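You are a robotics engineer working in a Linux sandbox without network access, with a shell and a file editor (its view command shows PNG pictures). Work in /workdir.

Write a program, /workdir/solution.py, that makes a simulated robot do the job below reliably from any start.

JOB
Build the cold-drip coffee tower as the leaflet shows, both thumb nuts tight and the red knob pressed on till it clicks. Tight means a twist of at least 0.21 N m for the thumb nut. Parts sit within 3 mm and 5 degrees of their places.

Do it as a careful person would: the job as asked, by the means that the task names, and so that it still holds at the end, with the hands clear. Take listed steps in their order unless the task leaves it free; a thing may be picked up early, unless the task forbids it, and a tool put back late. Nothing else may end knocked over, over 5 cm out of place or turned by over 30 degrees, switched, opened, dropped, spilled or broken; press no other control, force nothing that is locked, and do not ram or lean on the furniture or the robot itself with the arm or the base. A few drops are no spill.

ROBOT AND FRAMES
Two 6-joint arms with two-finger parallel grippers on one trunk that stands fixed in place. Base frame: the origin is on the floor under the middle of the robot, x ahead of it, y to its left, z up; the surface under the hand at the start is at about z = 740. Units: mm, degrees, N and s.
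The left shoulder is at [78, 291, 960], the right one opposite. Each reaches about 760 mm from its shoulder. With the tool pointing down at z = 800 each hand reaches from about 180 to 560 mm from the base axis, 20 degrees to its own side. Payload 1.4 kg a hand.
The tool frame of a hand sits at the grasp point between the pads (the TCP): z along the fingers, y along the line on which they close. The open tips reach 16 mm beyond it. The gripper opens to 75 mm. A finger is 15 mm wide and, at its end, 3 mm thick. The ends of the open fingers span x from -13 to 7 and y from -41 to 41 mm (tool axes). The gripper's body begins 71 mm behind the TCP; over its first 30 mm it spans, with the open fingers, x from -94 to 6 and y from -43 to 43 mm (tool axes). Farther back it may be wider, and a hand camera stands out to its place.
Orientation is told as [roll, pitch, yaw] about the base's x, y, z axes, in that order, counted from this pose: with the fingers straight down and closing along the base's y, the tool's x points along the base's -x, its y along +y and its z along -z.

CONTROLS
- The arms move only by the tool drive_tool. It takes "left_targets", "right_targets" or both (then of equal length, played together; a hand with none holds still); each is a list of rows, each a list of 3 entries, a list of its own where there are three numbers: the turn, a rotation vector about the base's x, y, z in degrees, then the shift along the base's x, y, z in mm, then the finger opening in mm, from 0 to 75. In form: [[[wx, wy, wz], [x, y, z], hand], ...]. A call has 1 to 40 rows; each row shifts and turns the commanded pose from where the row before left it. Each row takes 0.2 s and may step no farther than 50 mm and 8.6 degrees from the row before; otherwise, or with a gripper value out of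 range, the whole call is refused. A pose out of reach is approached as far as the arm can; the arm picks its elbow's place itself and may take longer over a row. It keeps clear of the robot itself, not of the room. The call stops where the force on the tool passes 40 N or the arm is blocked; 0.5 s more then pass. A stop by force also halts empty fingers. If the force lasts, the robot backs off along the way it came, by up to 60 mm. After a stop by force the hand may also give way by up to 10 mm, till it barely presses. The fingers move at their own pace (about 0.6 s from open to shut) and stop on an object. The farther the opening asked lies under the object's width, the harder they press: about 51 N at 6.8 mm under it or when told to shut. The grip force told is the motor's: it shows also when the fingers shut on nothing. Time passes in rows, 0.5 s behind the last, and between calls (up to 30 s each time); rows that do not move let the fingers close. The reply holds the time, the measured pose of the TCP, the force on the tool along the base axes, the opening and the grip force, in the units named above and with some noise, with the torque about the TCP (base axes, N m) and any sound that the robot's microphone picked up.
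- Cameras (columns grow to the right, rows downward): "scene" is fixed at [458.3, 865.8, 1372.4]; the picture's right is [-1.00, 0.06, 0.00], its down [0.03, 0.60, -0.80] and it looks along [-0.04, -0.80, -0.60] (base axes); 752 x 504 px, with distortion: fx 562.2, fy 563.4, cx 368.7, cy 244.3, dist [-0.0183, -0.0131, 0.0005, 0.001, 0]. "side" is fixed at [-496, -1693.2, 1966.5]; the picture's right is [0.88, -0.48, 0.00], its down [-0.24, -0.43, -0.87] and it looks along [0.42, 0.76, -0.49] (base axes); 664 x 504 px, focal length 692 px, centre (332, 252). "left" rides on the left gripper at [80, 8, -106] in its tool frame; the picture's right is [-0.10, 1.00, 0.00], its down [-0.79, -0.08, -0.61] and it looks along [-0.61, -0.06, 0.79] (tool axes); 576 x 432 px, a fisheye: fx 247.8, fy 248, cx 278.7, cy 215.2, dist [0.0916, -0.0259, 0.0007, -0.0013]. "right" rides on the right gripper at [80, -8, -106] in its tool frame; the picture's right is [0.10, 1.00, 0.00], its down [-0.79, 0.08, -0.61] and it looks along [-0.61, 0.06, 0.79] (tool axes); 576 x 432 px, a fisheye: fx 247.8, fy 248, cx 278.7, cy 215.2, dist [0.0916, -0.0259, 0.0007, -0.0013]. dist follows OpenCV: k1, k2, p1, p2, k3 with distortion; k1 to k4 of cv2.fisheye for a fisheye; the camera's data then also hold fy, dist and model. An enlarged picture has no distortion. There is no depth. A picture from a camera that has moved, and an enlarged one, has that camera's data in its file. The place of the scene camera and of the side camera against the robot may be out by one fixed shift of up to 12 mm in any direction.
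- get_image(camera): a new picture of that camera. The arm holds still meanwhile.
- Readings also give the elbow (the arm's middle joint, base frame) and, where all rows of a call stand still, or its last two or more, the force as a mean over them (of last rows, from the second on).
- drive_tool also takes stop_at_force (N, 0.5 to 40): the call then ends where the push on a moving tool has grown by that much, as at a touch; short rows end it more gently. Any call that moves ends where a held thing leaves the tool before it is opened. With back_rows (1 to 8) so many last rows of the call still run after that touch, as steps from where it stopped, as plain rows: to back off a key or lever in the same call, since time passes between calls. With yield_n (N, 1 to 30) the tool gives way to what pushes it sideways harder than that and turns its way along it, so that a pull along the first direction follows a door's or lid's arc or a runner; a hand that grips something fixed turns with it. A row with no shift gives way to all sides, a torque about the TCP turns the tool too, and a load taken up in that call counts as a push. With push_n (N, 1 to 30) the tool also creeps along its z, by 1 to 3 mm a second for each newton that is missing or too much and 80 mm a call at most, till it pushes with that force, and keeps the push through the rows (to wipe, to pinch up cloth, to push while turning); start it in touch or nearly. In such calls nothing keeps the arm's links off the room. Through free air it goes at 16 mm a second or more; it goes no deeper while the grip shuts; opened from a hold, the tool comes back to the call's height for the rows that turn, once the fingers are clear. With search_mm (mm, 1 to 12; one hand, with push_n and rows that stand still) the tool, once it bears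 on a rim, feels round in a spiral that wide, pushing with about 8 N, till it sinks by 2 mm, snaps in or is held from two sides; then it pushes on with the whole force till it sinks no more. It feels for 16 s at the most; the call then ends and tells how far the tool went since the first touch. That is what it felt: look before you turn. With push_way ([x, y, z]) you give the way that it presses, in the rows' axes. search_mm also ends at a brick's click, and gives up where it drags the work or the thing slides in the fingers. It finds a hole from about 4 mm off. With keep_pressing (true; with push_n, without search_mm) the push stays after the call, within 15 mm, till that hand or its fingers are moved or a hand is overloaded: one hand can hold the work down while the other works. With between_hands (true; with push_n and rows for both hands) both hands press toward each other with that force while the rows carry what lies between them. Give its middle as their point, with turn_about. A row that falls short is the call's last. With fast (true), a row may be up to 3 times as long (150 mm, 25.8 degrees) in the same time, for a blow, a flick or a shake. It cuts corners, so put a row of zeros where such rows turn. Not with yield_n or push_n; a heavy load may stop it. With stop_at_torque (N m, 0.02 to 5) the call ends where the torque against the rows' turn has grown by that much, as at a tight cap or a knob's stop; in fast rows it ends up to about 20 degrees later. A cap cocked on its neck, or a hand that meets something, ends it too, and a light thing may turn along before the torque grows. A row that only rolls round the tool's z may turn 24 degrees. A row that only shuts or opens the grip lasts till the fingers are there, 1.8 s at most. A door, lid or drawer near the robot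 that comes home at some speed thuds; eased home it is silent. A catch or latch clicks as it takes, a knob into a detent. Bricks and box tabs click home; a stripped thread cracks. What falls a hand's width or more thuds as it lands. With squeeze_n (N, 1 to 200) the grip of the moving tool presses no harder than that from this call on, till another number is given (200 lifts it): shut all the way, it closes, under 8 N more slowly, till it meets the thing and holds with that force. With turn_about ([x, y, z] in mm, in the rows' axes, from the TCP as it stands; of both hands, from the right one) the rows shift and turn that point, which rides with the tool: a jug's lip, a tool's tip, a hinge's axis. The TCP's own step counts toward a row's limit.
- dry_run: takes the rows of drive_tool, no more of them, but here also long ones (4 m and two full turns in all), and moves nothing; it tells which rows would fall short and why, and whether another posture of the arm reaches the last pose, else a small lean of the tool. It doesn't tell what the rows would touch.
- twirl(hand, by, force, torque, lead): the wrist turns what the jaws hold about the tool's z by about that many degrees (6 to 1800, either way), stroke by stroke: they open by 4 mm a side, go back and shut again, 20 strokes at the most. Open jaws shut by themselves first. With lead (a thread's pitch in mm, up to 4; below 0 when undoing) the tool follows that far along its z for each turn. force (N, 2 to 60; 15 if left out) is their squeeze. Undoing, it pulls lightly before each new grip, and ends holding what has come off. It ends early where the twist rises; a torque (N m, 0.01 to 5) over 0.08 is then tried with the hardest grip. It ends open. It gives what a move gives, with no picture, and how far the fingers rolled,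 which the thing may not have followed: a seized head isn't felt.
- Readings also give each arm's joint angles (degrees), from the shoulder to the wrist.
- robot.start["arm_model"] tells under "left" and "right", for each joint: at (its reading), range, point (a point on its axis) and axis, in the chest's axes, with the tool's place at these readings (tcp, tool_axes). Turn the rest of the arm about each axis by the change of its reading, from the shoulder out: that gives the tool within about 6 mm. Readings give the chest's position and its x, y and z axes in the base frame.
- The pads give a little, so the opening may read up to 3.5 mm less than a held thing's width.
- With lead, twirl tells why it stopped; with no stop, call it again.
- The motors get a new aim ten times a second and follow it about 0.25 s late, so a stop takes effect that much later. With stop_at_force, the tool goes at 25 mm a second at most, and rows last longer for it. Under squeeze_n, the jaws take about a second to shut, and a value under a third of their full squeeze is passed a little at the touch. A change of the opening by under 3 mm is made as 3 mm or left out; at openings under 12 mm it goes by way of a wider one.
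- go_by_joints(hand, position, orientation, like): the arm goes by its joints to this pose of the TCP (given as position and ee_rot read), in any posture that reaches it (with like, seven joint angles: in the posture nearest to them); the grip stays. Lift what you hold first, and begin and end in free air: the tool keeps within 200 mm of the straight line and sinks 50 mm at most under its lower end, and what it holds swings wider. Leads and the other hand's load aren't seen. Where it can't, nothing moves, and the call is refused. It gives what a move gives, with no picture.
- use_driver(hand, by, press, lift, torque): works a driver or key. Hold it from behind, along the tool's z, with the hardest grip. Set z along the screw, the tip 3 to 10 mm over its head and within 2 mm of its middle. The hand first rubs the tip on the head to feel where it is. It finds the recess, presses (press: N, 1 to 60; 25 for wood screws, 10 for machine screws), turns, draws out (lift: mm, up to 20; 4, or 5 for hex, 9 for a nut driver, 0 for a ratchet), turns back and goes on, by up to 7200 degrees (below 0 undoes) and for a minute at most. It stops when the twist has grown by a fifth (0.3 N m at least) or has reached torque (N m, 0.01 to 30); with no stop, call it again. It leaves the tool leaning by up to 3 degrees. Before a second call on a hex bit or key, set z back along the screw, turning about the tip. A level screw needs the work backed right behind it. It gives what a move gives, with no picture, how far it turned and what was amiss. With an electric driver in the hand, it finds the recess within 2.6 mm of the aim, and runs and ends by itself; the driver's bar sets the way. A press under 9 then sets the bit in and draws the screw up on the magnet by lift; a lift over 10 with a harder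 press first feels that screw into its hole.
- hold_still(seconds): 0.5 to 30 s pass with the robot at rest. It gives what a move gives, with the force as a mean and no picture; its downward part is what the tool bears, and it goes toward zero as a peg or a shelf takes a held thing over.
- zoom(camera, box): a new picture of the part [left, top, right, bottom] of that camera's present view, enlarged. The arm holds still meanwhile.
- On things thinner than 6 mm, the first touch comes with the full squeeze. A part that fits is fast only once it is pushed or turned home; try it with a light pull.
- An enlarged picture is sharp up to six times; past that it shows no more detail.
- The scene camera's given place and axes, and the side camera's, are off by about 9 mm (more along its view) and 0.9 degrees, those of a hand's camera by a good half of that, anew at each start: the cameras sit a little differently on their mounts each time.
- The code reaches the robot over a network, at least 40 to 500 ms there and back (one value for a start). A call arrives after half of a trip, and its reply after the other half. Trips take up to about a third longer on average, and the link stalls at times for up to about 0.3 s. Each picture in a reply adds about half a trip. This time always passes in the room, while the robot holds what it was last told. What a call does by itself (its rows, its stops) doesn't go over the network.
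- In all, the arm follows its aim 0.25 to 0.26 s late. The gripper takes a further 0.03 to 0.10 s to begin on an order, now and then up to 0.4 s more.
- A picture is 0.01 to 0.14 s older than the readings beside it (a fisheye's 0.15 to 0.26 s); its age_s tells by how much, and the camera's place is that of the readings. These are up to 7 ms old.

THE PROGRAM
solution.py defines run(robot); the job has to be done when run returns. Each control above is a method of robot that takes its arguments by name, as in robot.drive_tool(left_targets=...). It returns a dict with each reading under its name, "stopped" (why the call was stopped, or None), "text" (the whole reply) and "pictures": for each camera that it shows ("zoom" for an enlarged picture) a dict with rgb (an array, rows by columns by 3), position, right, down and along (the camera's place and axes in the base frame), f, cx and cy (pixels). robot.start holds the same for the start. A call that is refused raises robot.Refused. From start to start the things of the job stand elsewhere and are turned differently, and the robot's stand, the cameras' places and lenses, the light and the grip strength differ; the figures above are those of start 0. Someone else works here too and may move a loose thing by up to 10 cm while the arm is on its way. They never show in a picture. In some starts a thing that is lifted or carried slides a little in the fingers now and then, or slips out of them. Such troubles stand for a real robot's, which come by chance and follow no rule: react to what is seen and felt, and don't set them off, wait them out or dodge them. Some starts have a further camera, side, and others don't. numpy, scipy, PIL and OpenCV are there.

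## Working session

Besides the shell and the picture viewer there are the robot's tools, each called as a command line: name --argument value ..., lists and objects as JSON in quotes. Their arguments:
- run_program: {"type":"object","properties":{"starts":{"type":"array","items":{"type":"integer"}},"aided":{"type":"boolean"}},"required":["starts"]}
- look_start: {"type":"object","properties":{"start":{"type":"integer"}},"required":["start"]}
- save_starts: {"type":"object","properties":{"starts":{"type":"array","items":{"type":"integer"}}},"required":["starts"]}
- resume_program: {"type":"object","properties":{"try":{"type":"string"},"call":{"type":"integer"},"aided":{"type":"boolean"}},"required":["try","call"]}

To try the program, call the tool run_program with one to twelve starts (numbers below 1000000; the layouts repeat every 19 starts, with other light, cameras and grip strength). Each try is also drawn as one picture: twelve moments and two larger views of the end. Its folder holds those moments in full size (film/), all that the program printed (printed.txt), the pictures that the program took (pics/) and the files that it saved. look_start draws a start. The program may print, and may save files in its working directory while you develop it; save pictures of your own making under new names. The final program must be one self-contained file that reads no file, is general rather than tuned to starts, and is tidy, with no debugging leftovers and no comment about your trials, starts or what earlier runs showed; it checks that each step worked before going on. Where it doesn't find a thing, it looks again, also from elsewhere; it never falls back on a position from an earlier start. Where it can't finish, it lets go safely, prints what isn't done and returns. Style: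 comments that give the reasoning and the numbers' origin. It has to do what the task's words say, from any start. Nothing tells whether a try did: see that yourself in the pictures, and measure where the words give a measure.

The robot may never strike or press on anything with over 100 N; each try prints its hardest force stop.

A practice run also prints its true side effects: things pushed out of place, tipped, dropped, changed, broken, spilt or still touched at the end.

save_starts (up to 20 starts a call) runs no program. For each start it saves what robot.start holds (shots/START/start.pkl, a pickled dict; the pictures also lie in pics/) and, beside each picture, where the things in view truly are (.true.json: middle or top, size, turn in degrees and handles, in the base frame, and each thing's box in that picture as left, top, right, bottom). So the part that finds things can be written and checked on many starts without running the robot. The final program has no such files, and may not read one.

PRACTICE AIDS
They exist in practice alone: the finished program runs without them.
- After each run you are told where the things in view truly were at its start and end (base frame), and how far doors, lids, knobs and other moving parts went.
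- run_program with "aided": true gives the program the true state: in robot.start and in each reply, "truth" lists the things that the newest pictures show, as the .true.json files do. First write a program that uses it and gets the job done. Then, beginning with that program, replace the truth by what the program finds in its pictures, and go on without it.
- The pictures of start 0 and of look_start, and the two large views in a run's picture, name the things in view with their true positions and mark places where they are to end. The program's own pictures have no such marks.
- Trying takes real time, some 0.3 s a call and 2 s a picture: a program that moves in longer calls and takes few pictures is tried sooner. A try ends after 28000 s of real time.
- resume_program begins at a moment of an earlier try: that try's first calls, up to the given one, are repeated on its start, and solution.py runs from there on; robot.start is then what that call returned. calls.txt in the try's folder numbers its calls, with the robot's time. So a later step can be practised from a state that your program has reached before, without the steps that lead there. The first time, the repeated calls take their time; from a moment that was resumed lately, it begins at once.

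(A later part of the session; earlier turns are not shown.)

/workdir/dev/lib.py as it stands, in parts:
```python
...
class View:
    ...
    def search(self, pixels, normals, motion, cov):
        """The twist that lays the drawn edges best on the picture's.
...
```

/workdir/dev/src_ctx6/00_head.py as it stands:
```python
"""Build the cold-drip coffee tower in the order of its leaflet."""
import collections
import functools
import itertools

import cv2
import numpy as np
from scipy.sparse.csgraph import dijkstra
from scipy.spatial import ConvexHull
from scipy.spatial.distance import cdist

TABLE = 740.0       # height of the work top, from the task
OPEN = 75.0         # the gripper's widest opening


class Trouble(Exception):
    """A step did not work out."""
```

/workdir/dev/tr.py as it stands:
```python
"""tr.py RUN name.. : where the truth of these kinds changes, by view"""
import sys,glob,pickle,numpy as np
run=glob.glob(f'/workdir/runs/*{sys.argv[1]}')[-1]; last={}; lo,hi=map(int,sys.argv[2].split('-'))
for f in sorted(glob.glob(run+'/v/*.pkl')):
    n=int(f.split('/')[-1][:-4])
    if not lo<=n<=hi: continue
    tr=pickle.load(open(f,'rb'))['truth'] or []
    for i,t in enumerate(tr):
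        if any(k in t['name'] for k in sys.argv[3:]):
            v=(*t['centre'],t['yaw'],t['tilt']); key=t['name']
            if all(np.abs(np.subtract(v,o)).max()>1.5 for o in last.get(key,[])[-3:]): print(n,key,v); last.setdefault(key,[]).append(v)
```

```bash
cd /workdir; cat dev/src/00_head.py; cat dev/src/20_shapes.py; cat dev/src/70_plan.py
```

```text
"""Build the cold-drip coffee tower in the order of its leaflet."""
import collections
import contextlib
import functools
import itertools

import cv2
import numpy as np
from scipy.sparse.csgraph import dijkstra
from scipy.spatial import ConvexHull
from scipy.spatial.distance import cdist

TABLE = 740.0       # height of the work top, from the task
OPEN = 75.0         # the gripper's widest opening


class Trouble(Exception):
    """A step did not work out."""


# ---------------------------------------------------------------------------
# The things of the job. Sizes were measured in close-up pictures; each part's
# origin is the middle of its foot.
# ---------------------------------------------------------------------------

class Shape:
    """What a part looks like (circles, lines), what it hides (solids) and the room it takes."""

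    def __init__(self, tubes=(), circles=(), lines=(), slab=None, rounding=0, feet=0, glass=(), leans=(0, 90, 180)):
        self.tubes = [Tube(*tube) for tube in tubes]
        self.circles, self.lines, self.solids = list(circles), list(lines), list(self.tubes)
        self.slab, self.rounding = slab, rounding
        self.walls = self.tubes + [Tube(*tube) for tube in glass]
        self.leans = (0,) if slab else leans        # the ways in which it can come to rest
        self.waist = max(self.walls, key=lambda wall: wall.radius * (wall.z1 - wall.z0), default=None)
        balls = [wall.balls() for wall in self.walls]
        if slab:
            x, y, z = np.divide(slab, (2, 2, 1)) - rounding
            self.corners = np.array(rectangle(-x, x, -y, y, feet + rounding, z))
            self.solids.append(Hull(self.corners))
            balls.append([(u, v, slab[2] - 2, 2) for u in np.linspace(2 - slab[0] / 2, slab[0] / 2 - 2, slab[0] // 10)
                          for v in np.linspace(2 - slab[1] / 2, slab[1] / 2 - 2, slab[1] // 10 + 1)])
        self.balls = np.vstack(balls) if balls else np.zeros((0, 4))
        self.height = max([wall.z1 for wall in self.walls] + [slab[2] if slab else 0])
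        self.radius = max(np.hypot(self.balls[:, 0], self.balls[:, 1]) + self.balls[:, 3], default=0)
        self.extent = np.hypot(self.radius, self.height / 2) + 2

    def resting(self, lean):
        """The pose in which the part rests with its waist over the origin and its axis leaning toward x."""
        if lean == 0:
            return np.eye(4)
        R = rot((0, lean, 0))
        lowest = min(R[2] @ (wall.radius, 0, z) for wall in self.walls for z in (wall.z0, wall.z1))
        return pose((-R[0, 2] * self.waist.middle, 0, -lowest), R)

    def slab_lines(self, eye):
        """A sharp slab shows all its level edges; a rounded one only its outline."""
        for i in range(8 if self.slab else 0):
            a, b = self.corners[i], self.corners[i // 4 * 4 + (i + 1) % 4]
            outward = unit(np.cross(b - a, eye - a))
            sides = (self.corners - a) @ outward
            if not self.rounding or min(sides.max(), -sides.min()) < 1e-6:
                yield np.array([a, b]) - np.sign(sides.sum()) * self.rounding * outward

    def edges(self, eye, step):
        """Points about step mm apart on the edges that the eye sees, and their directions."""
        points, ways = [], []
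        for radius, z, *x in self.circles:
            count = int(max(10, 2 * np.pi * radius / step))
            points.append(ring(radius, z, *x, count=count))
            ways.append(np.cross((0, 0, 1), ring(1, 0, count=count)))
        for a, b in [*self.lines, *self.slab_lines(eye), *(line for tube in self.tubes for line in tube.outline(eye))]:
            way = np.subtract(b, a)
            count = int(max(2, np.linalg.norm(way) / step))
            points.append(a + np.outer((np.arange(count) + 0.5) / count, way))
            ways.append(np.tile(unit(way), (count, 1)))
        points, ways = np.vstack(points), np.vstack(ways)
        seen = ~self.hides(points, eye, -0.15)
        return points[seen], ways[seen]

    def hides(self, points, eye, swell):
        hidden = np.zeros(len(points), bool)
        for solid in self.solids:
            hidden |= solid.hides(points, eye, swell)
        return hidden


def cap(spigot, bore):
    """A 56 mm flange on a 7 mm spigot, with 1 mm chamfers: shower disc, collar and lid."""
    return Shape(tubes=[(bore, 28, 7, 16), (bore + 1, 27, 16, 17), (bore, spigot, 0, 7)],
                 circles=[(28, 7), (28, 16), (27, 17), (bore + 1, 17), (bore, 16), (spigot, 0.7)])


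def vessel(neck, shoulder, height, band, circles=(), leans=(0, 90, 180)):
    """Clear glass shows faintly and hides nothing; the cameras go mostly by its coloured band."""
    radius, low, high = band
    return Shape(tubes=[(radius - 0.1, radius, low + 0.8, high - 0.8)], circles=[(radius, low), (radius, high), *circles],
                 glass=[(neck - 3, neck, 0, shoulder), (25, 28, shoulder, height)], leans=leans)


def spacer(height):
    return Shape(tubes=[(4.5, 9, 0, height)], leans=(0, 90),
                 circles=[(radius, z) for radius in (9, 4.9) for z in (0.3, height - 0.3)])


SLAB, ROD, ROD_TOP = 18, 62, 224        # the base: its slab's top, rods from the middle, their top
LEAFLET_TOP = (170, 243)            # an A3 sheet leans back this far and stands this high
RACK_SLOTS = {"valve": 100, "short 1": 50, "short 2": 0, "long 1": -50, "long 2": -100}

# Polished rods mirror their surroundings at the very edge, so 8 mm ones look 7.6 mm thick.
SHAPES = {
    "base": Shape(slab=(170, 100, SLAB), rounding=2.5, feet=2,
                  tubes=[(29.6, 32.5, SLAB - 1, SLAB + 3.5)] + [(0, 3.8, SLAB, ROD_TOP - 1, x) for x in (-ROD, ROD)],
                  circles=[(radius, SLAB + z) for radius in (29.6, 32.5) for z in (0, 3.8)]
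                  + [(2.8, ROD_TOP, x) for x in (-ROD, ROD)]),
    "shelf": Shape(slab=(160, 56, 12), circles=[(19.7, 12), (4.4, 12, -ROD), (4.4, 12, ROD)]),
    "long": spacer(100),
    "short": spacer(70),
    "carafe": vessel(28, 5, 74, (28.1, 39, 57.5), [(28, 74), (25.5, 74), (25.5, 3.5)]),
    "cup": vessel(19.2, 26, 66, (28.4, 54, 64), leans=(0, 70, 90, 180)),
    "reservoir": vessel(14.4, 24, 78, (28.4, 64, 76), leans=(0, 58, 90, 180)),
    "mesh": Shape(tubes=[(0, 24, 0, 3), (0, 3, 3, 18), (0, 6.5, 18, 27.5)],
                  circles=[(24, 0.2), (24, 3), (20, 3), (6.5, 18), (6, 28)], leans=(0, 125.5, 180)),
    "disc": cap(24.4, 3),
    "collar": cap(19.2, 15),
    "lid": cap(24.4, 4.6),
    "nut": Shape(tubes=[(4.5, 14, 4, 14), (4.5, 8.6, 0, 4)], circles=[(14, 14), (14, 4), (4.5, 14), (8.6, 0)]),
    "valve": Shape(tubes=[(0, 3.8, 0, 97)], circles=[(2.8, 98)], leans=(0, 90)),
    "knob": Shape(tubes=[(0, 12, 0, 13), (0, 11, 13, 14)], circles=[(12, 0), (12, 13), (11, 14)]),
    "rack": Shape(slab=(250, 64, 10), circles=[(11, 35, RACK_SLOTS["valve"])],      # a socket and four pegs
                  tubes=[(5, 11, 10, 35, x) if name == "valve" else (0, 3.5, 10, 30, x)
                         for name, x in RACK_SLOTS.items()]),
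    "leaflet": Shape(lines=[((0, y, 2), (LEAFLET_TOP[0], y, LEAFLET_TOP[1])) for y in (-210, 210)]),
}

# The leaflet's order, with each part's place on the base: x along the rods' line and the height of its
# foot. Its gates are the things that it has to pass, with the height at which the foot meets each.
Step = collections.namedtuple("Step", "x foot gates")
RODS = [("base", ROD_TOP)]
STEPS = {
    "long 2": Step(ROD, SLAB, RODS),
    "long 1": Step(-ROD, SLAB, RODS),
    "carafe": Step(0, SLAB, [("base", 125), ("base", 22)]),       # at 125 the hand comes between the rods
    "shelf 1": Step(0, 118, RODS),
    "cup": Step(0, 104, [("shelf 1", 130)]),
    "mesh": Step(0, 133, [("cup", 170)]),
    "short 2": Step(ROD, 130, RODS),
    "short 1": Step(-ROD, 130, RODS),
    "disc": Step(0, 163, [("cup", 170)]),
    "shelf 2": Step(0, 200, RODS),
    "collar": Step(0, 205, [("shelf 2", 212)]),
    "nut 1": Step(ROD, 212, RODS),
    "nut 2": Step(-ROD, 212, RODS),
    "reservoir": Step(0, 198, [("collar", 222)]),
    "valve": Step(0, 202, [("reservoir", 276), ("reservoir", 225)]),
    "lid": Step(0, 269, [("valve", 300), ("reservoir", 276)]),
    "knob": Step(0, 290.2, [("valve", 300)]),
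}

# A finger's outline as its own camera sees it, in tool axes with y counted outward from the pad.
FINGER_OUTLINE = [(-48.5, 2.2, -32), (-36.9, 1.3, -20), (-17.5, 0, 1.4), (-4.8, 0, 15.4),
                  (5.5, 0, 15.4), (5.9, 2.7, 16), (6, 7.6, -11.6), (6.1, 12.6, -24)]


def fingers_shape(opening):
    outlines = [(np.array(FINGER_OUTLINE) + (0, opening / 2, 0)) * (1, side, 1) for side in (1, -1)]
    return Shape(lines=[line for outline in outlines for line in itertools.pairwise(outline)])


# The hand in tool axes, from the task's figures and from pictures by the other hand.
# A finger's rows give z, its back edge's x and its thickness; its front edge is at x = 6.
FINGER = [(16, -5, 3), (0, -19, 6), (-12, -31, 8), (-24, -43, 13), (-35, -57, 19), (-47, -92, 25), (-62, -95, 26)]
HOUSING = [Hull(rectangle(-95, 7, -46, 46, -57, -82)),
           Hull(np.vstack([ring(31, z, -44, 8) for z in (-80, -195)])),     # motors
           Hull(rectangle(-95, -70, -17, 17, -80, -107))]
CAMERA_MOUNT = [Hull(rectangle(-15, 75, -14, 14, -110, -124)), Hull(rectangle(70, 104, -24, 24, -98, -132))]
FINGER_HULLS = {side: [Hull([corner for z, back, thick in rows
                             for corner in rectangle(back, 6, 0, side * thick, z)])
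                       for rows in (FINGER[:3], FINGER[2:5], FINGER[4:])] for side in (1, -1)}


def hand_solids(opening, camera=True):
    """The hand's convex pieces, each with its shift along the tool's y."""
    return ([(hull, side * opening / 2) for side, hulls in FINGER_HULLS.items() for hull in hulls]
            + [(hull, 0) for hull in HOUSING + CAMERA_MOUNT * camera])


@functools.cache
def skin_of(hull, step):
    return np.pad(hull.skin(step), ((0, 0), (0, 1)))


def hand_balls(opening, step=14):
    """Points all over the hand, as balls without size."""
    return np.vstack([skin_of(hull, step) + (0, y, 0, 0) for hull, y in hand_solids(opening)])


def hand_gap(opening, balls):
    """The least gap between the hand and balls that are given in its tool axes."""
    return min((hull.distance(balls[:, :3] - (0, y, 0)) - balls[:, 3]).min(initial=60)
               for hull, y in hand_solids(opening))
# ---------------------------------------------------------------------------
# Choosing arm and grip
# ---------------------------------------------------------------------------

class Grip(collections.namedtuple("Grip", "tilt tip pad width offset turn", defaults=((0, 0), None))):
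    """A way to hold a standing part between level jaws.

    The fingertips are tip mm over its foot and the pad point (tool axes) is on its axis, or
    offset from it along and across the heading. A turn ties the heading to the part's own.
    """

    def tool(self, part, heading):
        R = attitude(heading, self.tilt)
        place = part[:3, 3] + rot((0, 0, heading)) @ (*self.offset, 0) - R @ self.pad
        place[2] = part[2, 3] + self.tip - min(R[2] @ (6, 0, 16), R[2] @ (-5, 0, 16))
        return pose(place, R)

    def headings(self, part):
        if self.turn is None:
            return np.arange(-135, 136, 15)
        return wrapped(yaw_of(part) + self.turn + np.array([0, 180]))


def grips(tilts, *rest):
    return [Grip(tilt, *rest) for tilt in tilts]


# Grips in order of preference. Tilting the hand lengthens its reach, and the camera under it sets
# the limit. A long spacer needs 65 degrees for the hand to pass beside the rod; at 25 the hand just
# fits between the rods over a shelf; a nut is turned about the upright hand's axis.
TIPS, PADS = (1.5, 0, 12), (-3, 0, 3)       # pad points for flat parts and for tall ones
GRIPS = {
    "long": grips((68, 74), 73, PADS, 18),
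    "short": grips((45, 35, 55, 25, 68), 45, PADS, 18),
    "carafe": grips((25, 15), 60, PADS, 56),
    "cup": grips((45, 55, 35), 44, PADS, 56),
    "reservoir": grips((45, 55, 35, 25), 52, PADS, 56),
    "mesh": grips((24, 32), 19, TIPS, 13),
    "disc": grips((35, 42), 8.5, TIPS, 56),
    "collar": grips((30, 40, 15), 8.5, TIPS, 56),
    "lid": grips((32, 42), 8.5, TIPS, 56),
    "valve": grips((45, 55, 35), 77, (-1, 0, 7), 8),
    "knob": grips((25, 35, 42), 3, TIPS, 24),
    "nut": grips((0,), 4.5, (0, 0, 12), 28),
    "shelf": grips((25,), 2.5, TIPS, 56, (0, 0), 0),
}
# Further grips that only serve to bring a part within reach: flat ones for far parts, and ones that
# lean back for parts close to the robot. A shelf can also be held between its middle hole and one end.
ANY_TILT = (20, 5, 42, 48, -10, -22)
FETCH = {
    "long": grips((50, 35, 20), 73, PADS, 18),
    "carafe": grips((40, 55, 65, 0, -15), 55, PADS, 56),
    "cup": grips((20, 5, 65, -15), 44, PADS, 56),
    "reservoir": grips((10, 65, -15), 52, PADS, 56),
    "mesh": grips((45, 10, 55, -10, -22), 19, TIPS, 13),
    "disc": grips(ANY_TILT, 8.5, TIPS, 56),
    "collar": grips(ANY_TILT, 8.5, TIPS, 56),
    "lid": grips(ANY_TILT, 8.5, TIPS, 56),
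    "knob": grips(ANY_TILT, 3, TIPS, 24),
    "nut": grips(ANY_TILT, 4.5, TIPS, 28),
    "shelf": grips(ANY_TILT, 2.5, TIPS, 56, (0, 0), 0) + grips((42,), 2.5, TIPS, 56, (-40, 0), 0)
    + [Grip(tilt, 2.5, TIPS, 61, (0, side * 49.85), 90) for tilt in ANY_TILT for side in (1, -1)],
}


def usual_grips(body):
    return GRIPS[body.kind] + FETCH.get(body.kind, [])


def fallen_grips(body):
    """Grips across the waist of a part that lies or stands on its head, with the fingertips 7 mm past its middle."""
    waist, lean = body.shape.waist, lean_of(body.pose())
    middle = carry(body.shape.resting(lean), (0, 0, waist.middle))[2]
    return grips((*ANY_TILT, 32), max(middle - 7, 1), TIPS, 2 * waist.radius, (0, 0), None if lean > 160 else 0)


Plan = collections.namedtuple("Plan", "score arm grip take give")       # take and give are headings
STANDOFF = 65       # mm along its fingers from which one hand closes in on the other


def gaping(grip):
    """The opening with which to come down over a part: 9 mm a side, where the gripper has as much."""
    return min(OPEN, grip.width + 18)


def stance(room, grip, part, rise, opening, headings=None):
    """The best heading from which to hold a part at this pose and on its way up by rise, with its score.

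    Gaps count up to 14 mm. The lowest pose is rated 4 mm up, as the fingertips are meant to come that
    close to what the part stands on. The highest needs 7 mm, as the hand gets there before it has looked.
    Postures near a joint's limit or with a bent wrist count less.
    """
    arm, options = room.arm, []
    heights = np.linspace(4, rise, int(rise / 35) + 2)
    for heading in headings or grip.headings(part):
        poses = [raised(grip.tool(part, heading), height) for height in heights]
        angles = np.array([arm.solve(T) for T in (poses[0], poses[-1])])
        leeway = min(map(arm.leeway, angles))
        if leeway > 2:
            ease = -30 / leeway - np.abs(angles[:, 4]).max() / 25 - np.abs(angles[:, 5]).max() / 90
            options.append((ease, heading, poses))
    best = (-np.inf, None)
    for ease, heading, poses in sorted(options, key=lambda option: -option[0]):
        if ease + 14 < best[0]:
            break
        gaps = []
        for T in poses:
            gaps.append(min(room.clearance(T, opening), 14))
            if gaps[-1] < (7 if T is poses[-1] else 0.5):
                break
        else:
            best = max(best, (ease + (np.mean(gaps) + min(gaps)) / 2, heading))
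    return best


def lift_of(body, grip):
    """How far over its grip the hand waits, and lifts the part: the fingertips clear its top by 25 mm."""
    return max(body.shape.height - grip.tip, 10) + 25


class Planner:
    """Rates the ways to take one part from pose to pose, with the other arm thought out of the way."""

    def __init__(self, cell, body):
        self.cell, self.body, self.known = cell, body, {}
        self.rooms = [Room(arm, [body], alone=True) for arm in cell.arms]

    def stance(self, room, grip, part, rise):
        key = (room.arm.side, grip, part.tobytes(), rise)
            opening = grip.width + 6 if rise else gaping(grip)
            self.known[key] = stance(room, grip, part, rise or lift_of(self.body, grip), opening)

    def best(self, start, goal, rise=None):
        """The best plan, or None. A rise is given for a place on the tower, and limits the grips."""
        plans, choice = [], GRIPS[self.body.kind] if rise else usual_grips(self.body)
        for room, (rank, grip) in itertools.product(self.rooms, enumerate(choice)):
            taking, take = self.stance(room, grip, start, None)
            if take is not None:
                giving, give = self.stance(room, grip, goal, rise)
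                if give is not None:
                    crossing = max(0, -room.arm.sign * start[1, 3], -room.arm.sign * goal[1, 3]) / 100
                    plans.append(Plan(taking + giving - 0.3 * rank - crossing, room.arm, grip, take, give))
        return max(plans, key=lambda plan: plan.score, default=None)


def second_holds(grip, in_hand, body):
    """How the other hand can take a part that is held so: as score, grip and its tool pose in the part's axes."""
    holds, own = [], hand_balls(grip.width, 6)
    for (rank, other), spin in itertools.product(enumerate(usual_grips(body)), range(0, 360, 15)):
        hold = other.tool(np.eye(4), spin)
        T, gaps = in_hand @ hold, [8]
        # The other hand comes in open, and this one leaves open, each along its own fingers.
        for coming, leaving in ((0, 0), (12, 0), (30, 0), (0, 1), (0, 12), (0, 30)):
            between_hands = inverse(T @ pose((0, 0, -coming))) @ pose((0, 0, -leaving))
            balls = carry_balls(between_hands, hand_balls(grip.width + 8, 6) if leaving else own)
            gaps.append(hand_gap(other.width if leaving else gaping(other), balls))
            if gaps[-1] < 2:
                break
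        else:
            holds.append((min(gaps) - 0.2 * rank, other, hold))
    return sorted(holds, key=lambda each: -each[0])[:25]


def meeting(giver):
    """A low place over free ground for both hands to meet: the giver's tool pose, the taker's grip and its hold."""
    cell, body, taker = giver.cell, giver.held, giver.cell.other(giver)
    holds, options = second_holds(giver.grip, body.relative(), body), []
    for _ in range(500):
        x, y, z, heading, tilt, roll = cell.chance.uniform((380, -150, 850, -110, 10, -110), (540, 150, 1020, 0, 110, 110))
        T = pose((x, y, z), attitude(giver.sign * heading, tilt) @ rot((0, 0, roll)))
        leeway = giver.leeway(giver.solve(T))
        if leeway > 10 and tower_gap(cell.site, T[:2, 3]) > 40:
            for score, grip, hold in holds:
                least = min(leeway, taker.leeway(taker.chain.angles(T @ body.relative() @ hold)[0]))
                if least > 12:
                    options.append((score - 60 / least - z / 60, T, grip, hold))
    for _, T, grip, hold in sorted(options, key=lambda option: -option[0])[:300]:
        taking = T @ body.relative() @ hold
        rooms = [Room(arm, [body], alone=True) for arm in (giver, taker)]
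        rooms[0].balls = np.vstack([rooms[0].balls, taker.chain.balls(taker.chain.angles(taking)[0])])
        if all(room.rate([at, at @ pose((0, 0, -STANDOFF))]) > 15 for room, at in zip(rooms, (T, taking))):
            return T, grip, hold
    raise Trouble(f"the hands find no way to pass the {body.kind}")


def tower_gap(site, points):
    """How far points of the table lie outside the ground that the tower and the low hands round it need."""
    return slab_distance((190, 150), site, points + (20, 0))


def free_spots(cell, body, near, avoid):
    """Poses on the top with room for the body and the fingers round it, roomy ones by the point near first.

    None is on the tower's ground, or within 20 mm of the base at a pose in avoid.
    """
    grid = np.stack(np.meshgrid(np.arange(240, 581, 20.0), np.arange(-460, 461, 20.0)), axis=-1).reshape(-1, 2)
    others = [other for other in cell.things() if other is not body and other.parent is None and other.kind != "leaflet"]
    spots = []
    for yaw in (90, 60, 120, 30, 150, 0) if body.shape.slab else (0,):
        points = grid[:, None] + carry(upright(0, 0, yaw), body.shape.balls[:, :3])[:, :2]
        room = np.min([other.distance(points).min(axis=1) for other in others], axis=0)
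        free = (room > 14) & (tower_gap(cell.site, points) > 10).all(axis=1) & cell.on_top(points, 20).all(axis=1)
        for T in avoid:
            free &= (slab_distance(SHAPES["base"].slab, T, points) > 20).all(axis=1)
        cost = np.linalg.norm((grid - near) / (1, 1.5), axis=1) - 3 * np.minimum(room, 45)
        spots += [(cost[i], upright(*grid[i], yaw)) for i in np.flatnonzero(free)]
    return [T for _, T in sorted(spots, key=lambda spot: spot[0])]


def fetch_plan(planner, avoid, finish):
    """A plan and a goal to bring the body to a free spot; finish, if given, has to find a plan from there."""
    start, rated = planner.body.pose(), []
    near = (420, 0 if finish else np.clip(start[1, 3], -200, 200))
    for order, goal in enumerate(free_spots(planner.cell, planner.body, near, avoid)[:300]):
        onward = finish(goal) if finish else Plan(0, *[None] * 4)
        plan = onward and planner.best(start, goal)
        if plan:
            rated.append((plan.score + onward.score - 0.1 * order, plan, goal))
            if len(rated) == 8:
                break
    return max(rated, key=lambda each: each[0], default=(0, None, None))[1:]


def base_way(cell):
    """Poses that take the base to its site, turning it early or late so as to meet the fewest parts.

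    Returns them, and the parts that have to give way first.
    """
    start, options = cell.bodies["base"].pose(), []
    turn = wrapped(yaw_of(cell.site) - yaw_of(start), 180)
    share = np.linspace(0, 1, int(max(gap(start, cell.site)[0] / 8, abs(turn) / 3)) + 2)
    for first, last in ((0, 1), (0.4, 1), (0, 0.6), (0.8, 1)):
        way = [upright(*(start + s * (cell.site - start))[:2, 3],
                       yaw_of(start) + turn * np.clip((s - first) / (last - first), 0, 1)) for s in share]
        cost, parts = 0, []
        for body in cell.things():
            if body.parent is None and body.kind != "base":
                points = carry(body.pose(), np.linspace((0, -210, 0), (0, 210, 0)) if body.kind == "leaflet"
                               else body.shape.balls[:, :3])[:, :2]
                gaps = [slab_distance(SHAPES["base"].slab, T, points).min() for T in way]
                shortfall = min(14, gaps[0] - 1) - min(gaps)
                if body.kind in ("leaflet", "rack"):
                    cost += max(shortfall, 0)
                elif shortfall > 0 or tower_gap(cell.site, points).min() <= 0:
                    cost, parts = cost + 1, parts + [body]
        options.append((cost, way, parts))
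    return min(options, key=lambda option: option[0])[1:]


def rod_holds(cell, way):
    """Per arm, the tool poses that hold one of the base's rods all along its way, or None.

    The base is too heavy for one hand and would swivel in it. The rods are held above its centre
    of gravity, and they turn between the pads, so each hand may keep to its own best heading.
    """
    base, options = cell.bodies["base"], []
    checks = [*range(0, len(way) - 1, 4), len(way) - 1]
    for arm in cell.arms:
        x = ROD * arm.sign * np.sign(way[-1][1, 0])
        rods, room = [T @ pose((x, 0, 0)) for T in way], Room(arm, [base], alone=True)
        others, rated = room.balls, []
        for tilt, first, last in itertools.product((60, 45, 75), (0, -25, 25), (0, -20, 20)):
            poses = [Grip(tilt, 180, PADS, 8).tool(rod, arm.bearing(rod[:3, 3]) + bend)
                     for rod, bend in zip(rods, np.linspace(first, last, len(rods)))]
            gaps = [25]
            for i in checks:
                balls = base.balls(way[i])
                room.balls = np.vstack([others, balls[np.abs(base.shape.balls[:, 0] - x) > 1]])
                gaps.append(room.rate([poses[i]], 30))
                if gaps[-1] < 5:
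                    break
            else:
                rated.append((min(gaps) - (abs(first) + abs(last) + abs(tilt - 60)) / 10, poses))
        options.append(sorted(rated, key=lambda each: -each[0]))
    left, right = cell.arms
    for (_, lefts), (_, rights) in sorted(itertools.product(*options), key=lambda pair: -pair[0][0] - pair[1][0]):
        if all(ball_gap(left.balls(lefts[i], 30), right.balls(rights[i], 30)) > 5 for i in checks):
            return {left: lefts, right: rights}
    return None
```

```bash
cd /workdir; cat dev/lg.sh; for r in 0 20 21 25 28 29 31; do echo == $r; grep -E "twist |stroke |nut at" runs/032_start$r/log.txt | grep -E "twist|stroke" | cut -c1-110; done
```

```text
#!/bin/bash
# lg.sh RUN [grep-pattern]
cat $(ls -d /workdir/runs/*$1 | tail -1)/log.txt | sed -E 's/np\.(float|int)64//g; s/Grip\(tilt=//; s/, pad=[^)]*\), width=[0-9]+, offset=\(0, 0\), turn=None\)//; s/ +/ /g; s/\[ /[/g; s/([0-9]\.[0-9]{2})[0-9]+/\1/g; s/ t[0-9]+ r([0-9]+)\]/ r\1]/' | grep -E "${2:-.}" | cut -c1-${W:-170}
== 0
[614 t1067 r1432] stroke 60 -90
[770 t1388 r2074] twist 0.36000000000000004 212.19296597889706
[831 t1508 r2191] stroke 75 -75
[983 t1822 r2826] twist 0.31 212.3176418207085
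== 20
[1124 t1647 r2150] stroke 70 -80
[1278 t1992 r2706] twist 0.32 212.23282565116625
[1293 t2018 r2730] stroke 170 20
[1512 t2446 r3507] twist 0.29000000000000004 211.90444551137776
== 21
[648 t1260 r1377] stroke 65 -85
[801 t1614 r2023] twist 0.3 212.71161990646291
[840 t1694 r2095] stroke 75 -75
[858 t1736 r2134] stroke 75 -75
[1010 t2088 r2767] twist 0.31 212.64723959005306
== 25
[616 t986 r1162] stroke 75 -75
[769 t1306 r1790] twist 0.25 212.91825291839487
[775 t1313 r1803] twist 0.30000000000000004 212.73758559236205
[812 t1383 r1875] stroke 85 -65
[961 t1692 r2457] twist 0.30000000000000004 212.87728578117026
== 28
[703 t1120 r1350] stroke 60 -90
[853 t1443 r1987] twist 0.32 212.9003331303362
[888 t1507 r2052] stroke 75 -75
[1035 t1831 r2626] twist 0.32 212.753638732301
== 29
[539 t938 r1083] stroke 75 -75
[690 t1263 r1703] twist 0.265 212.6523177740523
[698 t1276 r1730] twist 0.395 212.68844026729818
[735 t1355 r1805] stroke 80 -70
[882 t1677 r2423] twist 0.33 212.28751067598017
== 31
[793 t1189 r1627] stroke 70 -80
[946 t1506 r2209] twist 0.28 212.55106951118162
[958 t1530 r2265] twist 0.28 212.45333150526045
[967 t1546 r2296] twist 0.24 212.41114915724197
[975 t1558 r2328] twist 0.22000000000000003 212.3689668092289
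[984 t1574 r2350] twist 0.21000000000000002 212.3267844612213
```

```bash
cd /workdir; grep -n "stroke " runs/032_start31/log.txt | head; L=$(grep -n "twist " runs/032_start31/log.txt | head -1 | cut -d: -f1); sed -n "$((L-32)),$((L+70))p" runs/032_start31/log.txt | grep -v -E "measure|fit|view" | cut -c1-150
```

```text
919:[793 t1189 r1627] stroke 70 -80
[916 t1452 r2092] sweep 100 120 [-2.71  0.76 -0.24] 0.05 26.6
[917 t1454 r2097] sweep 120 140 [ 0.06 -1.84  2.3 ] 0.05 26.6
[918 t1456 r2102] sweep 140 150 [ 0.57 -1.31  1.03] 0.03 26.6
[920 t1463 r2108] sweep 150 0 [ 1.46 -0.81  0.48] -0.04 37.4
[921 t1463 r2110]   v 323 R base ok q0.84 s0.5 n758 d[-0.1 -0.2 -0.1] [ 0.   0.  -0.1]
[921 t1463 r2110]   v 323 R nut 1 ok q0.91 s0.5 n55 d[0.1 0.1 0. ] [-0.   0.1  0. ]
[922 t1463 r2111]   v 324 L base ok q0.92 s0.4 n259 d[-0.3 -0.5  0. ] [-0.   0.   0.1]
[922 t1463 r2111]   v 324 L nut 1 ok q0.89 s0.8 n174 d[-0.1  0.1  0.1] [-0.1 -0.   0. ]
[922 t1463 r2111] nut at [ 61.98   0.13 212.81] 2100 83.36042815094511
[925 t1468 r2123] sweep 0 20 [-0.9   0.18  0.09] 0.05 26.6
[926 t1470 r2129] sweep 20 40 [-1.87 -0.11 -0.06] 0.05 26.6
[927 t1472 r2135] sweep 40 60 [-1.32 -0.37  0.17] 0.05 26.6
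[928 t1474 r2141] sweep 60 80 [-2.67  0.93  0.17] 0.07 26.4
[929 t1476 r2148] sweep 80 100 [-2.96  0.34  0.03] 0.19 26.4
[931 t1482 r2152] sweep 100 0 [ 1.52 -0.7   0.57] -0.02 38.4
[932 t1482 r2153]   v 325 R base ok q0.84 s0.6 n756 d[ 0.1 -0.  -0.1] [ 0.   0.  -0.2]
[932 t1482 r2153]   v 325 R nut 1 ok q0.90 s1.1 n55 d[0.1 0.3 0.1] [-0.   0.1  0. ]
[933 t1482 r2155]   v 326 L base ok q0.92 s0.7 n255 d[-0.6 -0.1 -0.4] [ 0.  0. -0.]
[933 t1482 r2155]   v 326 L nut 1 ok q0.91 s0.8 n174 d[-0.1  0.   0. ] [-0.  -0.1  0. ]
[933 t1482 r2155] nut at [ 62.06   0.11 212.51] 2200 83.24100294061806
[936 t1488 r2166] sweep 0 4 [-1.05 -0.02  0.2 ] 0.17 26.2
[937 t1490 r2174] sweep 4 8 [-0.79  0.07  0.31] 0.19 26.4
[938 t1493 r2181] sweep 8 12 [-1.98  0.06  0.57] 0.17 26.2
[939 t1496 r2188] sweep 12 16 [-2.5   0.29  0.07] 0.24 26.2
[940 t1498 r2195] sweep 16 20 [-1.46  0.03  0.16] 0.33 26.2
[941 t1501 r2202] sweep 20 24 [-2.15 -0.23 -0.11] 0.33 26.2
[943 t1505 r2206] sweep 24 0 [ 1.64 -1.32  0.58] 0.0 38.2
[944 t1505 r2207]   v 327 R base ok q0.84 s0.5 n759 d[-0.  -0.1 -0.1] [-0.   0.  -0.1]
[944 t1505 r2207]   v 327 R nut 1 ok q0.91 s0.5 n57 d[0.  0.1 0.2] [-0.   0.1  0. ]
[945 t1505 r2208]   v 328 L base ok q0.95 s0.5 n257 d[-0.4 -0.3 -0.1] [-0.  0.  0.]
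[945 t1505 r2208]   v 328 L nut 1 ok q0.94 s0.5 n174 d[-0.1  0.1  0.1] [-0.  -0.1  0. ]
[945 t1505 r2208] nut at [ 62.     0.07 212.55] 2224 83.13843777517293
[946 t1506 r2209] twist 0.28 212.55106951118162
[948 t1510 r2220] sweep 0 4 [-1.72  1.05  0.21] 0.33 26.7
[949 t1513 r2227] sweep 4 8 [-1.55 -0.01  0.66] 0.33 26.7
[950 t1516 r2234] sweep 8 12 [-1.41 -1.07  0.71] 0.12 26.7
[951 t1518 r2240] sweep 12 16 [-0.49 -2.29  1.59] 0.16 26.7
[952 t1521 r2247] sweep 16 20 [-0.48 -1.78  0.92] 0.2 26.9
[953 t1524 r2252] sweep 20 24 [-1.44 -1.28 -0.01] 0.18 26.9
[954 t1526 r2258] sweep 24 28 [-2.62 -2.69 -0.1 ] 0.18 26.9
[956 t1530 r2262] sweep 28 0 [ 1.64 -0.93  0.58] -0.02 37.8
[957 t1530 r2264]   v 329 R base BAD q0.22 s4.0 n761 d[-4.1 -0.5 -0.9] [-0.   0.3 -0.1]
[957 t1530 r2264]   v 329 R base BAD q0.36 s5.3 n761 d[-7.5 19.7 -0.2] [ 0.   0.  -2.1]
[957 t1530 r2264]   v 329 R base BAD q0.50 s2.9 n761 d[-8.4 20.5  0. ] [ -0.    0.  -19.1]
[958 t1530 r2265]   v 330 L base BAD q0.28 s1.8 n260 d[-9.9 13.4 -0.1] [  0.   -0.  -10.9]
[958 t1530 r2265]   v 330 L base BAD q0.30 s1.7 n260 d[-9.9 13.5 -0. ] [  0.   -0.  -10.9]
[958 t1530 r2265]   v 330 L base BAD q0.30 s1.3 n260 d[-9.7 13.6 -0.2] [  0.   -0.  -10.9]
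[958 t1530 r2265] nut at [ 62.     0.   212.45] 2252 83.13843777517293
[958 t1530 r2265] twist 0.28 212.45333150526045
[960 t1535 r2276] sweep 0 4 [-1.05  1.82  1.49] 0.17 24.6
[961 t1537 r2281] sweep 4 8 [0.32 1.74 2.73] 0.29 24.3
[962 t1540 r2288] sweep 8 12 [0.58 2.69 2.21] -0.01 0.0
[964 t1544 r2292] sweep 12 0 [ 1.52 -0.58  0.34] -0.02 38.1
[965 t1544 r2293]   v 331 R base BAD q0.38 s2.6 n760 d[-8.8 20.  -0.9] [  0.    0.2 -19.7]
[965 t1544 r2293]   v 331 R base BAD q0.41 s2.3 n760 d[-8.  20.6 -0. ] [ -0.1   0.1 -21.3]
[965 t1544 r2294]   v 331 R base BAD q0.43 s1.9 n760 d[-7.2 20.2 -0.3] [ -0.    0.1 -21.7]
[966 t1544 r2295]   v 332 L base BAD q0.21 s2.0 n254 d[-10.   26.3   0. ] [  0.   -0.  -23.7]
[966 t1544 r2295]   v 332 L base BAD q0.24 s2.0 n254 d[-11.2  26.5  -0.1] [  0.   -0.  -22.5]
[966 t1544 r2295]   v 332 L base BAD q0.23 s1.3 n254 d[-10.4  19.8   0.1] [ -0.    0.  -16.8]
[966 t1544 r2295] nut at [ 62.     0.   212.41] 2264 83.13843777517293
[967 t1546 r2296] twist 0.24 212.41114915724197
[969 t1550 r2309] sweep 0 4 [-0.35  1.49  1.54] 0.22 24.2
[970 t1552 r2316] sweep 4 8 [-0.41  2.17  0.45] 0.27 23.8
[971 t1554 r2320] sweep 8 12 [1.22 4.27 0.96] -0.01 0.0
[973 t1558 r2326] sweep 12 0 [ 1.88 -0.78  0.59] -0.03 38.1
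[974 t1558 r2327]   v 333 R base BAD q0.46 s1.5 n759 d[-8.3 21.4 -0. ] [ -0.    0.1 -19.6]
[974 t1558 r2327]   v 333 R base BAD q0.43 s1.6 n759 d[-8.4 21.2 -0.2] [ -0.    0.1 -19.6]
[974 t1558 r2327]   v 333 R base BAD q0.46 s1.4 n759 d[-8.4 21.4  0. ] [ -0.    0.1 -19.6]
[975 t1558 r2328]   v 334 L base BAD q0.25 s1.1 n260 d[-8.9 16.4 -0.6] [  0.1  -0.1 -13.3]
[975 t1558 r2328]   v 334 L base BAD q0.26 s1.2 n260 d[-9.4 20.7 -0.3] [  0.1  -0.  -17.2]
[975 t1558 r2328]   v 334 L base BAD q0.24 s1.3 n260 d[-8.4 19.9 -0.9] [  0.1  -0.1 -16.5]
[975 t1558 r2328] nut at [ 62.     0.   212.37] 2276 83.13843777517293
[975 t1558 r2328] twist 0.22000000000000003 212.3689668092289
[977 t1563 r2335] sweep 0 4 [-0.26  2.49  0.2 ] 0.17 24.5
[978 t1565 r2339] sweep 4 8 [0.19 1.54 0.21] 0.26 24.2
[979 t1568 r2345] sweep 8 12 [0.22 3.49 0.02] 0.02 0.0
[981 t1572 r2347] sweep 12 0 [ 1.72 -1.15  0.21] 0.03 38.1
[982 t1572 r2348]   v 335 R base BAD q0.42 s1.3 n758 d[-8.  21.6  0.1] [ -0.    0.  -20.2]
[982 t1572 r2348]   v 335 R base BAD q0.38 s1.3 n758 d[-8.  22.   0.1] [  0.   -0.1 -20.7]
[982 t1572 r2348]   v 335 R base BAD q0.49 s1.4 n758 d[-8.4 21.8  0.1] [ -0.1   0.1 -19.5]
[983 t1572 r2349]   v 336 L base BAD q0.30 s1.3 n258 d[-8.5 23.3 -0.8] [  0.1  -0.1 -20.1]
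[983 t1572 r2349]   v 336 L base BAD q0.27 s1.1 n258 d[-8.7 20.5 -0.7] [  0.1  -0.1 -16.9]
[983 t1572 r2349]   v 336 L base BAD q0.26 s1.1 n258 d[-8.3 20.4 -0.8] [  0.1  -0.1 -16.9]
[983 t1572 r2349] nut at [ 62.     0.   212.33] 2288 83.13843777517293
[984 t1574 r2350] twist 0.21000000000000002 212.3267844612213
[989 t1580 r2354]   v 337 L nut 1 BAD q0.09 s1.3 n174 d[51.7 18.1 -0. ] [ 0.  -0.  -0.9]
[989 t1580 r2354]   v 337 L nut 1 BAD q0.10 s1.3 n174 d[56.1 15.4 -0. ] [ 0.  -0.  -2.2]
[993 t1584 r2358]   v 338 R base BAD q0.42 s1.2 n746 d[-9.3 20.9 -0.4] [ -0.    0.1 -18.4]
[993 t1584 r2358]   v 338 R base BAD q0.46 s1.1 n746 d[-8.8 21.5 -0. ] [ -0.    0.1 -18.5]
[993 t1584 r2358]   v 338 R base BAD q0.48 s1.1 n746 d[-8.7 21.7  0.1] [ -0.1   0.  -18.6]
[994 t1584 r2359]   v 339 L base BAD q0.09 s2.3 n247 d[100.8  32.2   0. ] [  0.   -0.  -15.3]
[994 t1584 r2359]   v 339 L base BAD q0.10 s2.3 n247 d[99.5 33.6  0. ] [  0.   -0.  -15.6]
[994 t1584 r2359]   v 339 L base BAD q0.08 s2.2 n247 d[100.5  34.1  -0. ] [  0.   -0.  -16.1]
[994 t1584 r2359] check False [0. 0. 0. 0. 0. 0.] [1.5 1.5 3.  3.  3.  1. ]
[996 t1590 r2363]   v 340 R base BAD q0.26 s0.8 n772 d[-2.7 17.7 -1.4] [0.1 0.2 1.8]
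[996 t1590 r2363]   v 340 R base BAD q0.27 s0.8 n772 d[-2.6 17.7 -1.4] [0.1 0.2 1.8]
[996 t1590 r2363]   v 340 R base BAD q0.25 s0.9 n772 d[-3.6 17.8 -1. ] [ 0.   0.1 14.6]
[997 t1590 r2364]   v 341 L base BAD q0.10 s2.3 n245 d[116.4 -26.2   0. ] [ -0.   -0.  -11.6]
```

```bash
cd /workdir; cat > dev/q8.py <<'E'
import re,sys,glob
for d in sys.argv[1:]:
    L=open(f'runs/{d}/log.txt').read().split('\n')
    out=[];cur=[]
    for l in L:
        m=re.search(r'sweep (\S+) (\S+) \[(.*)\] (\S+) (\S+)',l)
        if m and float(m[2])>float(m[1]): cur.append((float(m[2]),float(m[4]),float(m[5]),m[3]))
        m=re.search(r'nut at \[(.*)\] (\S+) (\S+)',l)
        if m:
            if cur and max(c[1] for c in cur)>0.1: print(d,' '.join(f'{c[0]:.0f}:{c[1]}' for c in cur[-9:]),'w',cur[-1][2],'| z',m[1].split()[2],'turned',m[2],'yaw',round(prev,1),'->',round(float(m[3]),1))
            prev=float(m[3]);cur=[]
        if ' twist ' in l: print('   ',l[-40:])
E
python3 dev/q8.py 032_start{0,20,21,25,28,29} | cut -c1-190
```

```text
032_start0 20:0.05 40:0.04 60:0.1 80:0.11 100:0.25 w 26.6 | z 212.24 turned 2200 yaw 98.8 -> 98.5
032_start0 4:0.15 8:0.21 12:0.28 16:0.4 w 26.6 | z 212.19 turned 2216 yaw 98.5 -> 98.4
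    t 0.36000000000000004 212.19296597889706
032_start0 20:0.09 40:0.06 60:0.07 80:0.06 100:0.13 120:0.24 w 26.6 | z 212.3 turned 2220 yaw 99.6 -> 99.3
032_start0 4:0.25 8:0.3 12:0.37 w 26.6 | z 212.32 turned 2232 yaw 99.3 -> 99.3
    1822 r2826] twist 0.31 212.3176418207085
032_start20 20:0.04 40:0.05 60:0.09 80:0.09 100:0.14 120:0.25 w 26.2 | z 212.2 turned 2220 yaw 90.3 -> 89.6
032_start20 4:0.23 8:0.28 12:0.25 16:0.37 w 26.2 | z 212.23 turned 2236 yaw 89.6 -> 88.3
    992 r2706] twist 0.32 212.23282565116625
032_start20 20:0.04 40:0.08 60:0.05 80:0.11 100:0.18 w 26.5 | z 211.8 turned 2200 yaw 86.0 -> 85.9
032_start20 4:0.09 8:0.14 12:0.19 16:0.2 20:0.24 24:0.26 28:0.32 32:0.34 w 26.0 | z 211.9 turned 2232 yaw 85.9 -> 85.7
    t 0.29000000000000004 211.90444551137776
032_start21 20:0.05 40:0.09 60:0.06 80:0.11 100:0.22 w 26.8 | z 212.69 turned 2200 yaw 89.4 -> 88.6
032_start21 4:0.18 8:0.19 12:0.19 16:0.28 20:0.35 w 26.3 | z 212.71 turned 2220 yaw 88.6 -> 88.3
    1614 r2023] twist 0.3 212.71161990646291
032_start21 20:0.03 40:0.06 60:0.01 80:0.05 100:0.12 120:0.23 w 26.5 | z 212.6 turned 2220 yaw 88.3 -> 88.2
032_start21 4:0.2 8:0.27 12:0.28 16:0.35 w 26.3 | z 212.65 turned 2236 yaw 88.2 -> 88.2
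    088 r2767] twist 0.31 212.64723959005306
032_start25 20:0.01 40:0.03 60:0.09 80:0.12 100:0.23 w 27.0 | z 212.54 turned 2200 yaw 83.5 -> 83.3
032_start25 4:0.14 8:0.23 12:0.2 16:0.28 20:0.15 24:0.15 w 26.7 | z 212.92 turned 2224 yaw 83.3 -> 81.0
    306 r1790] twist 0.25 212.91825291839487
032_start25 4:0.33 w 26.7 | z 212.74 turned 2228 yaw 81.0 -> 79.8
    t 0.30000000000000004 212.73758559236205
032_start25 20:-0.02 40:0.08 60:0.11 80:0.29 w 26.4 | z 212.87 turned 2180 yaw 78.8 -> 78.6
032_start25 4:0.23 8:0.29 12:0.34 w 26.7 | z 212.88 turned 2192 yaw 78.6 -> 78.4
    t 0.30000000000000004 212.87728578117026
032_start28 20:0.05 40:0.05 60:0.05 80:0.07 100:0.07 120:0.19 w 26.3 | z 212.9 turned 2220 yaw 103.6 -> 103.4
032_start28 4:0.17 8:0.22 12:0.25 16:0.3 20:0.37 w 26.3 | z 212.9 turned 2240 yaw 103.4 -> 102.9
    1443 r1987] twist 0.32 212.9003331303362
032_start28 20:0.05 40:0.05 60:0.07 80:0.15 w 26.4 | z 212.87 turned 2180 yaw 103.2 -> 103.1
032_start28 4:0.11 8:0.14 12:0.16 16:0.13 20:0.16 24:0.22 28:0.25 32:0.36 w 26.8 | z 212.75 turned 2212 yaw 103.1 -> 103.0
    t1831 r2626] twist 0.32 212.753638732301
032_start29 20:0.05 40:0.07 60:0.04 80:0.09 100:0.2 w 26.4 | z 212.62 turned 2200 yaw 87.7 -> 87.3
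032_start29 4:0.16 8:0.15 12:0.18 16:0.27 20:0.25 24:0.31 w 26.7 | z 212.65 turned 2224 yaw 87.3 -> 87.0
    263 r1703] twist 0.265 212.6523177740523
032_start29 4:0.29 8:0.44 w 26.4 | z 212.69 turned 2232 yaw 87.0 -> 86.9
    76 r1730] twist 0.395 212.68844026729818
032_start29 20:0.03 40:0.05 60:0.05 80:0.14 100:0.27 w 26.4 | z 212.27 turned 2200 yaw 86.5 -> 86.5
032_start29 4:0.26 8:0.3 12:0.37 w 26.0 | z 212.29 turned 2212 yaw 86.5 -> 86.4
    677 r2423] twist 0.33 212.28751067598017
```

```bash
cd /workdir; python3 dev/tr.py 032_start31 320-340 base carafe nut 2>&1 | cut -c1-170 | tail -30; grep -E "^(94[6-9]|95[0-7]) " runs/032_start31/calls.txt | cut -c1-250
```

```text
320 dripper base (309.0, -1.0, 852.0, -96.0, 0)
320 walnut shelf (309.0, 0.0, 946.0, -96.0, 0)
320 walnut shelf (309.0, -1.0, 864.0, 84.0, 0)
320 coffee carafe (309.0, 0.0, 795.0, -2.0, 0)
320 thumb nut (316.0, 61.0, 960.0, -91.0, 0)
321 thumb nut (316.0, 61.0, 960.0, 120.0, 0)
323 thumb nut (316.0, 61.0, 959.0, -30.0, 0)
325 thumb nut (316.0, 61.0, 959.0, -129.0, 0)
327 thumb nut (316.0, 61.0, 959.0, -145.0, 0)
329 dripper base (289.0, -5.0, 852.0, -114.0, 0)
329 walnut shelf (289.0, -4.0, 946.0, -114.0, 0)
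329 walnut shelf (289.0, -5.0, 864.0, 66.0, 0)
329 coffee carafe (289.0, -4.0, 795.0, -20.0, 0)
329 thumb nut (314.0, 52.0, 959.0, -170.0, 0)
946 1506.4 s drive_tool
947 1507.8 s drive_tool
948 1510.4 s drive_tool
949 1513.0 s drive_tool
950 1515.6 s drive_tool
951 1518.2 s drive_tool
952 1520.8 s drive_tool
953 1523.5 s drive_tool
954 1526.0 s drive_tool
955 1527.5 s drive_tool
956 1529.7 s drive_tool
957 1529.7 s zoom
```

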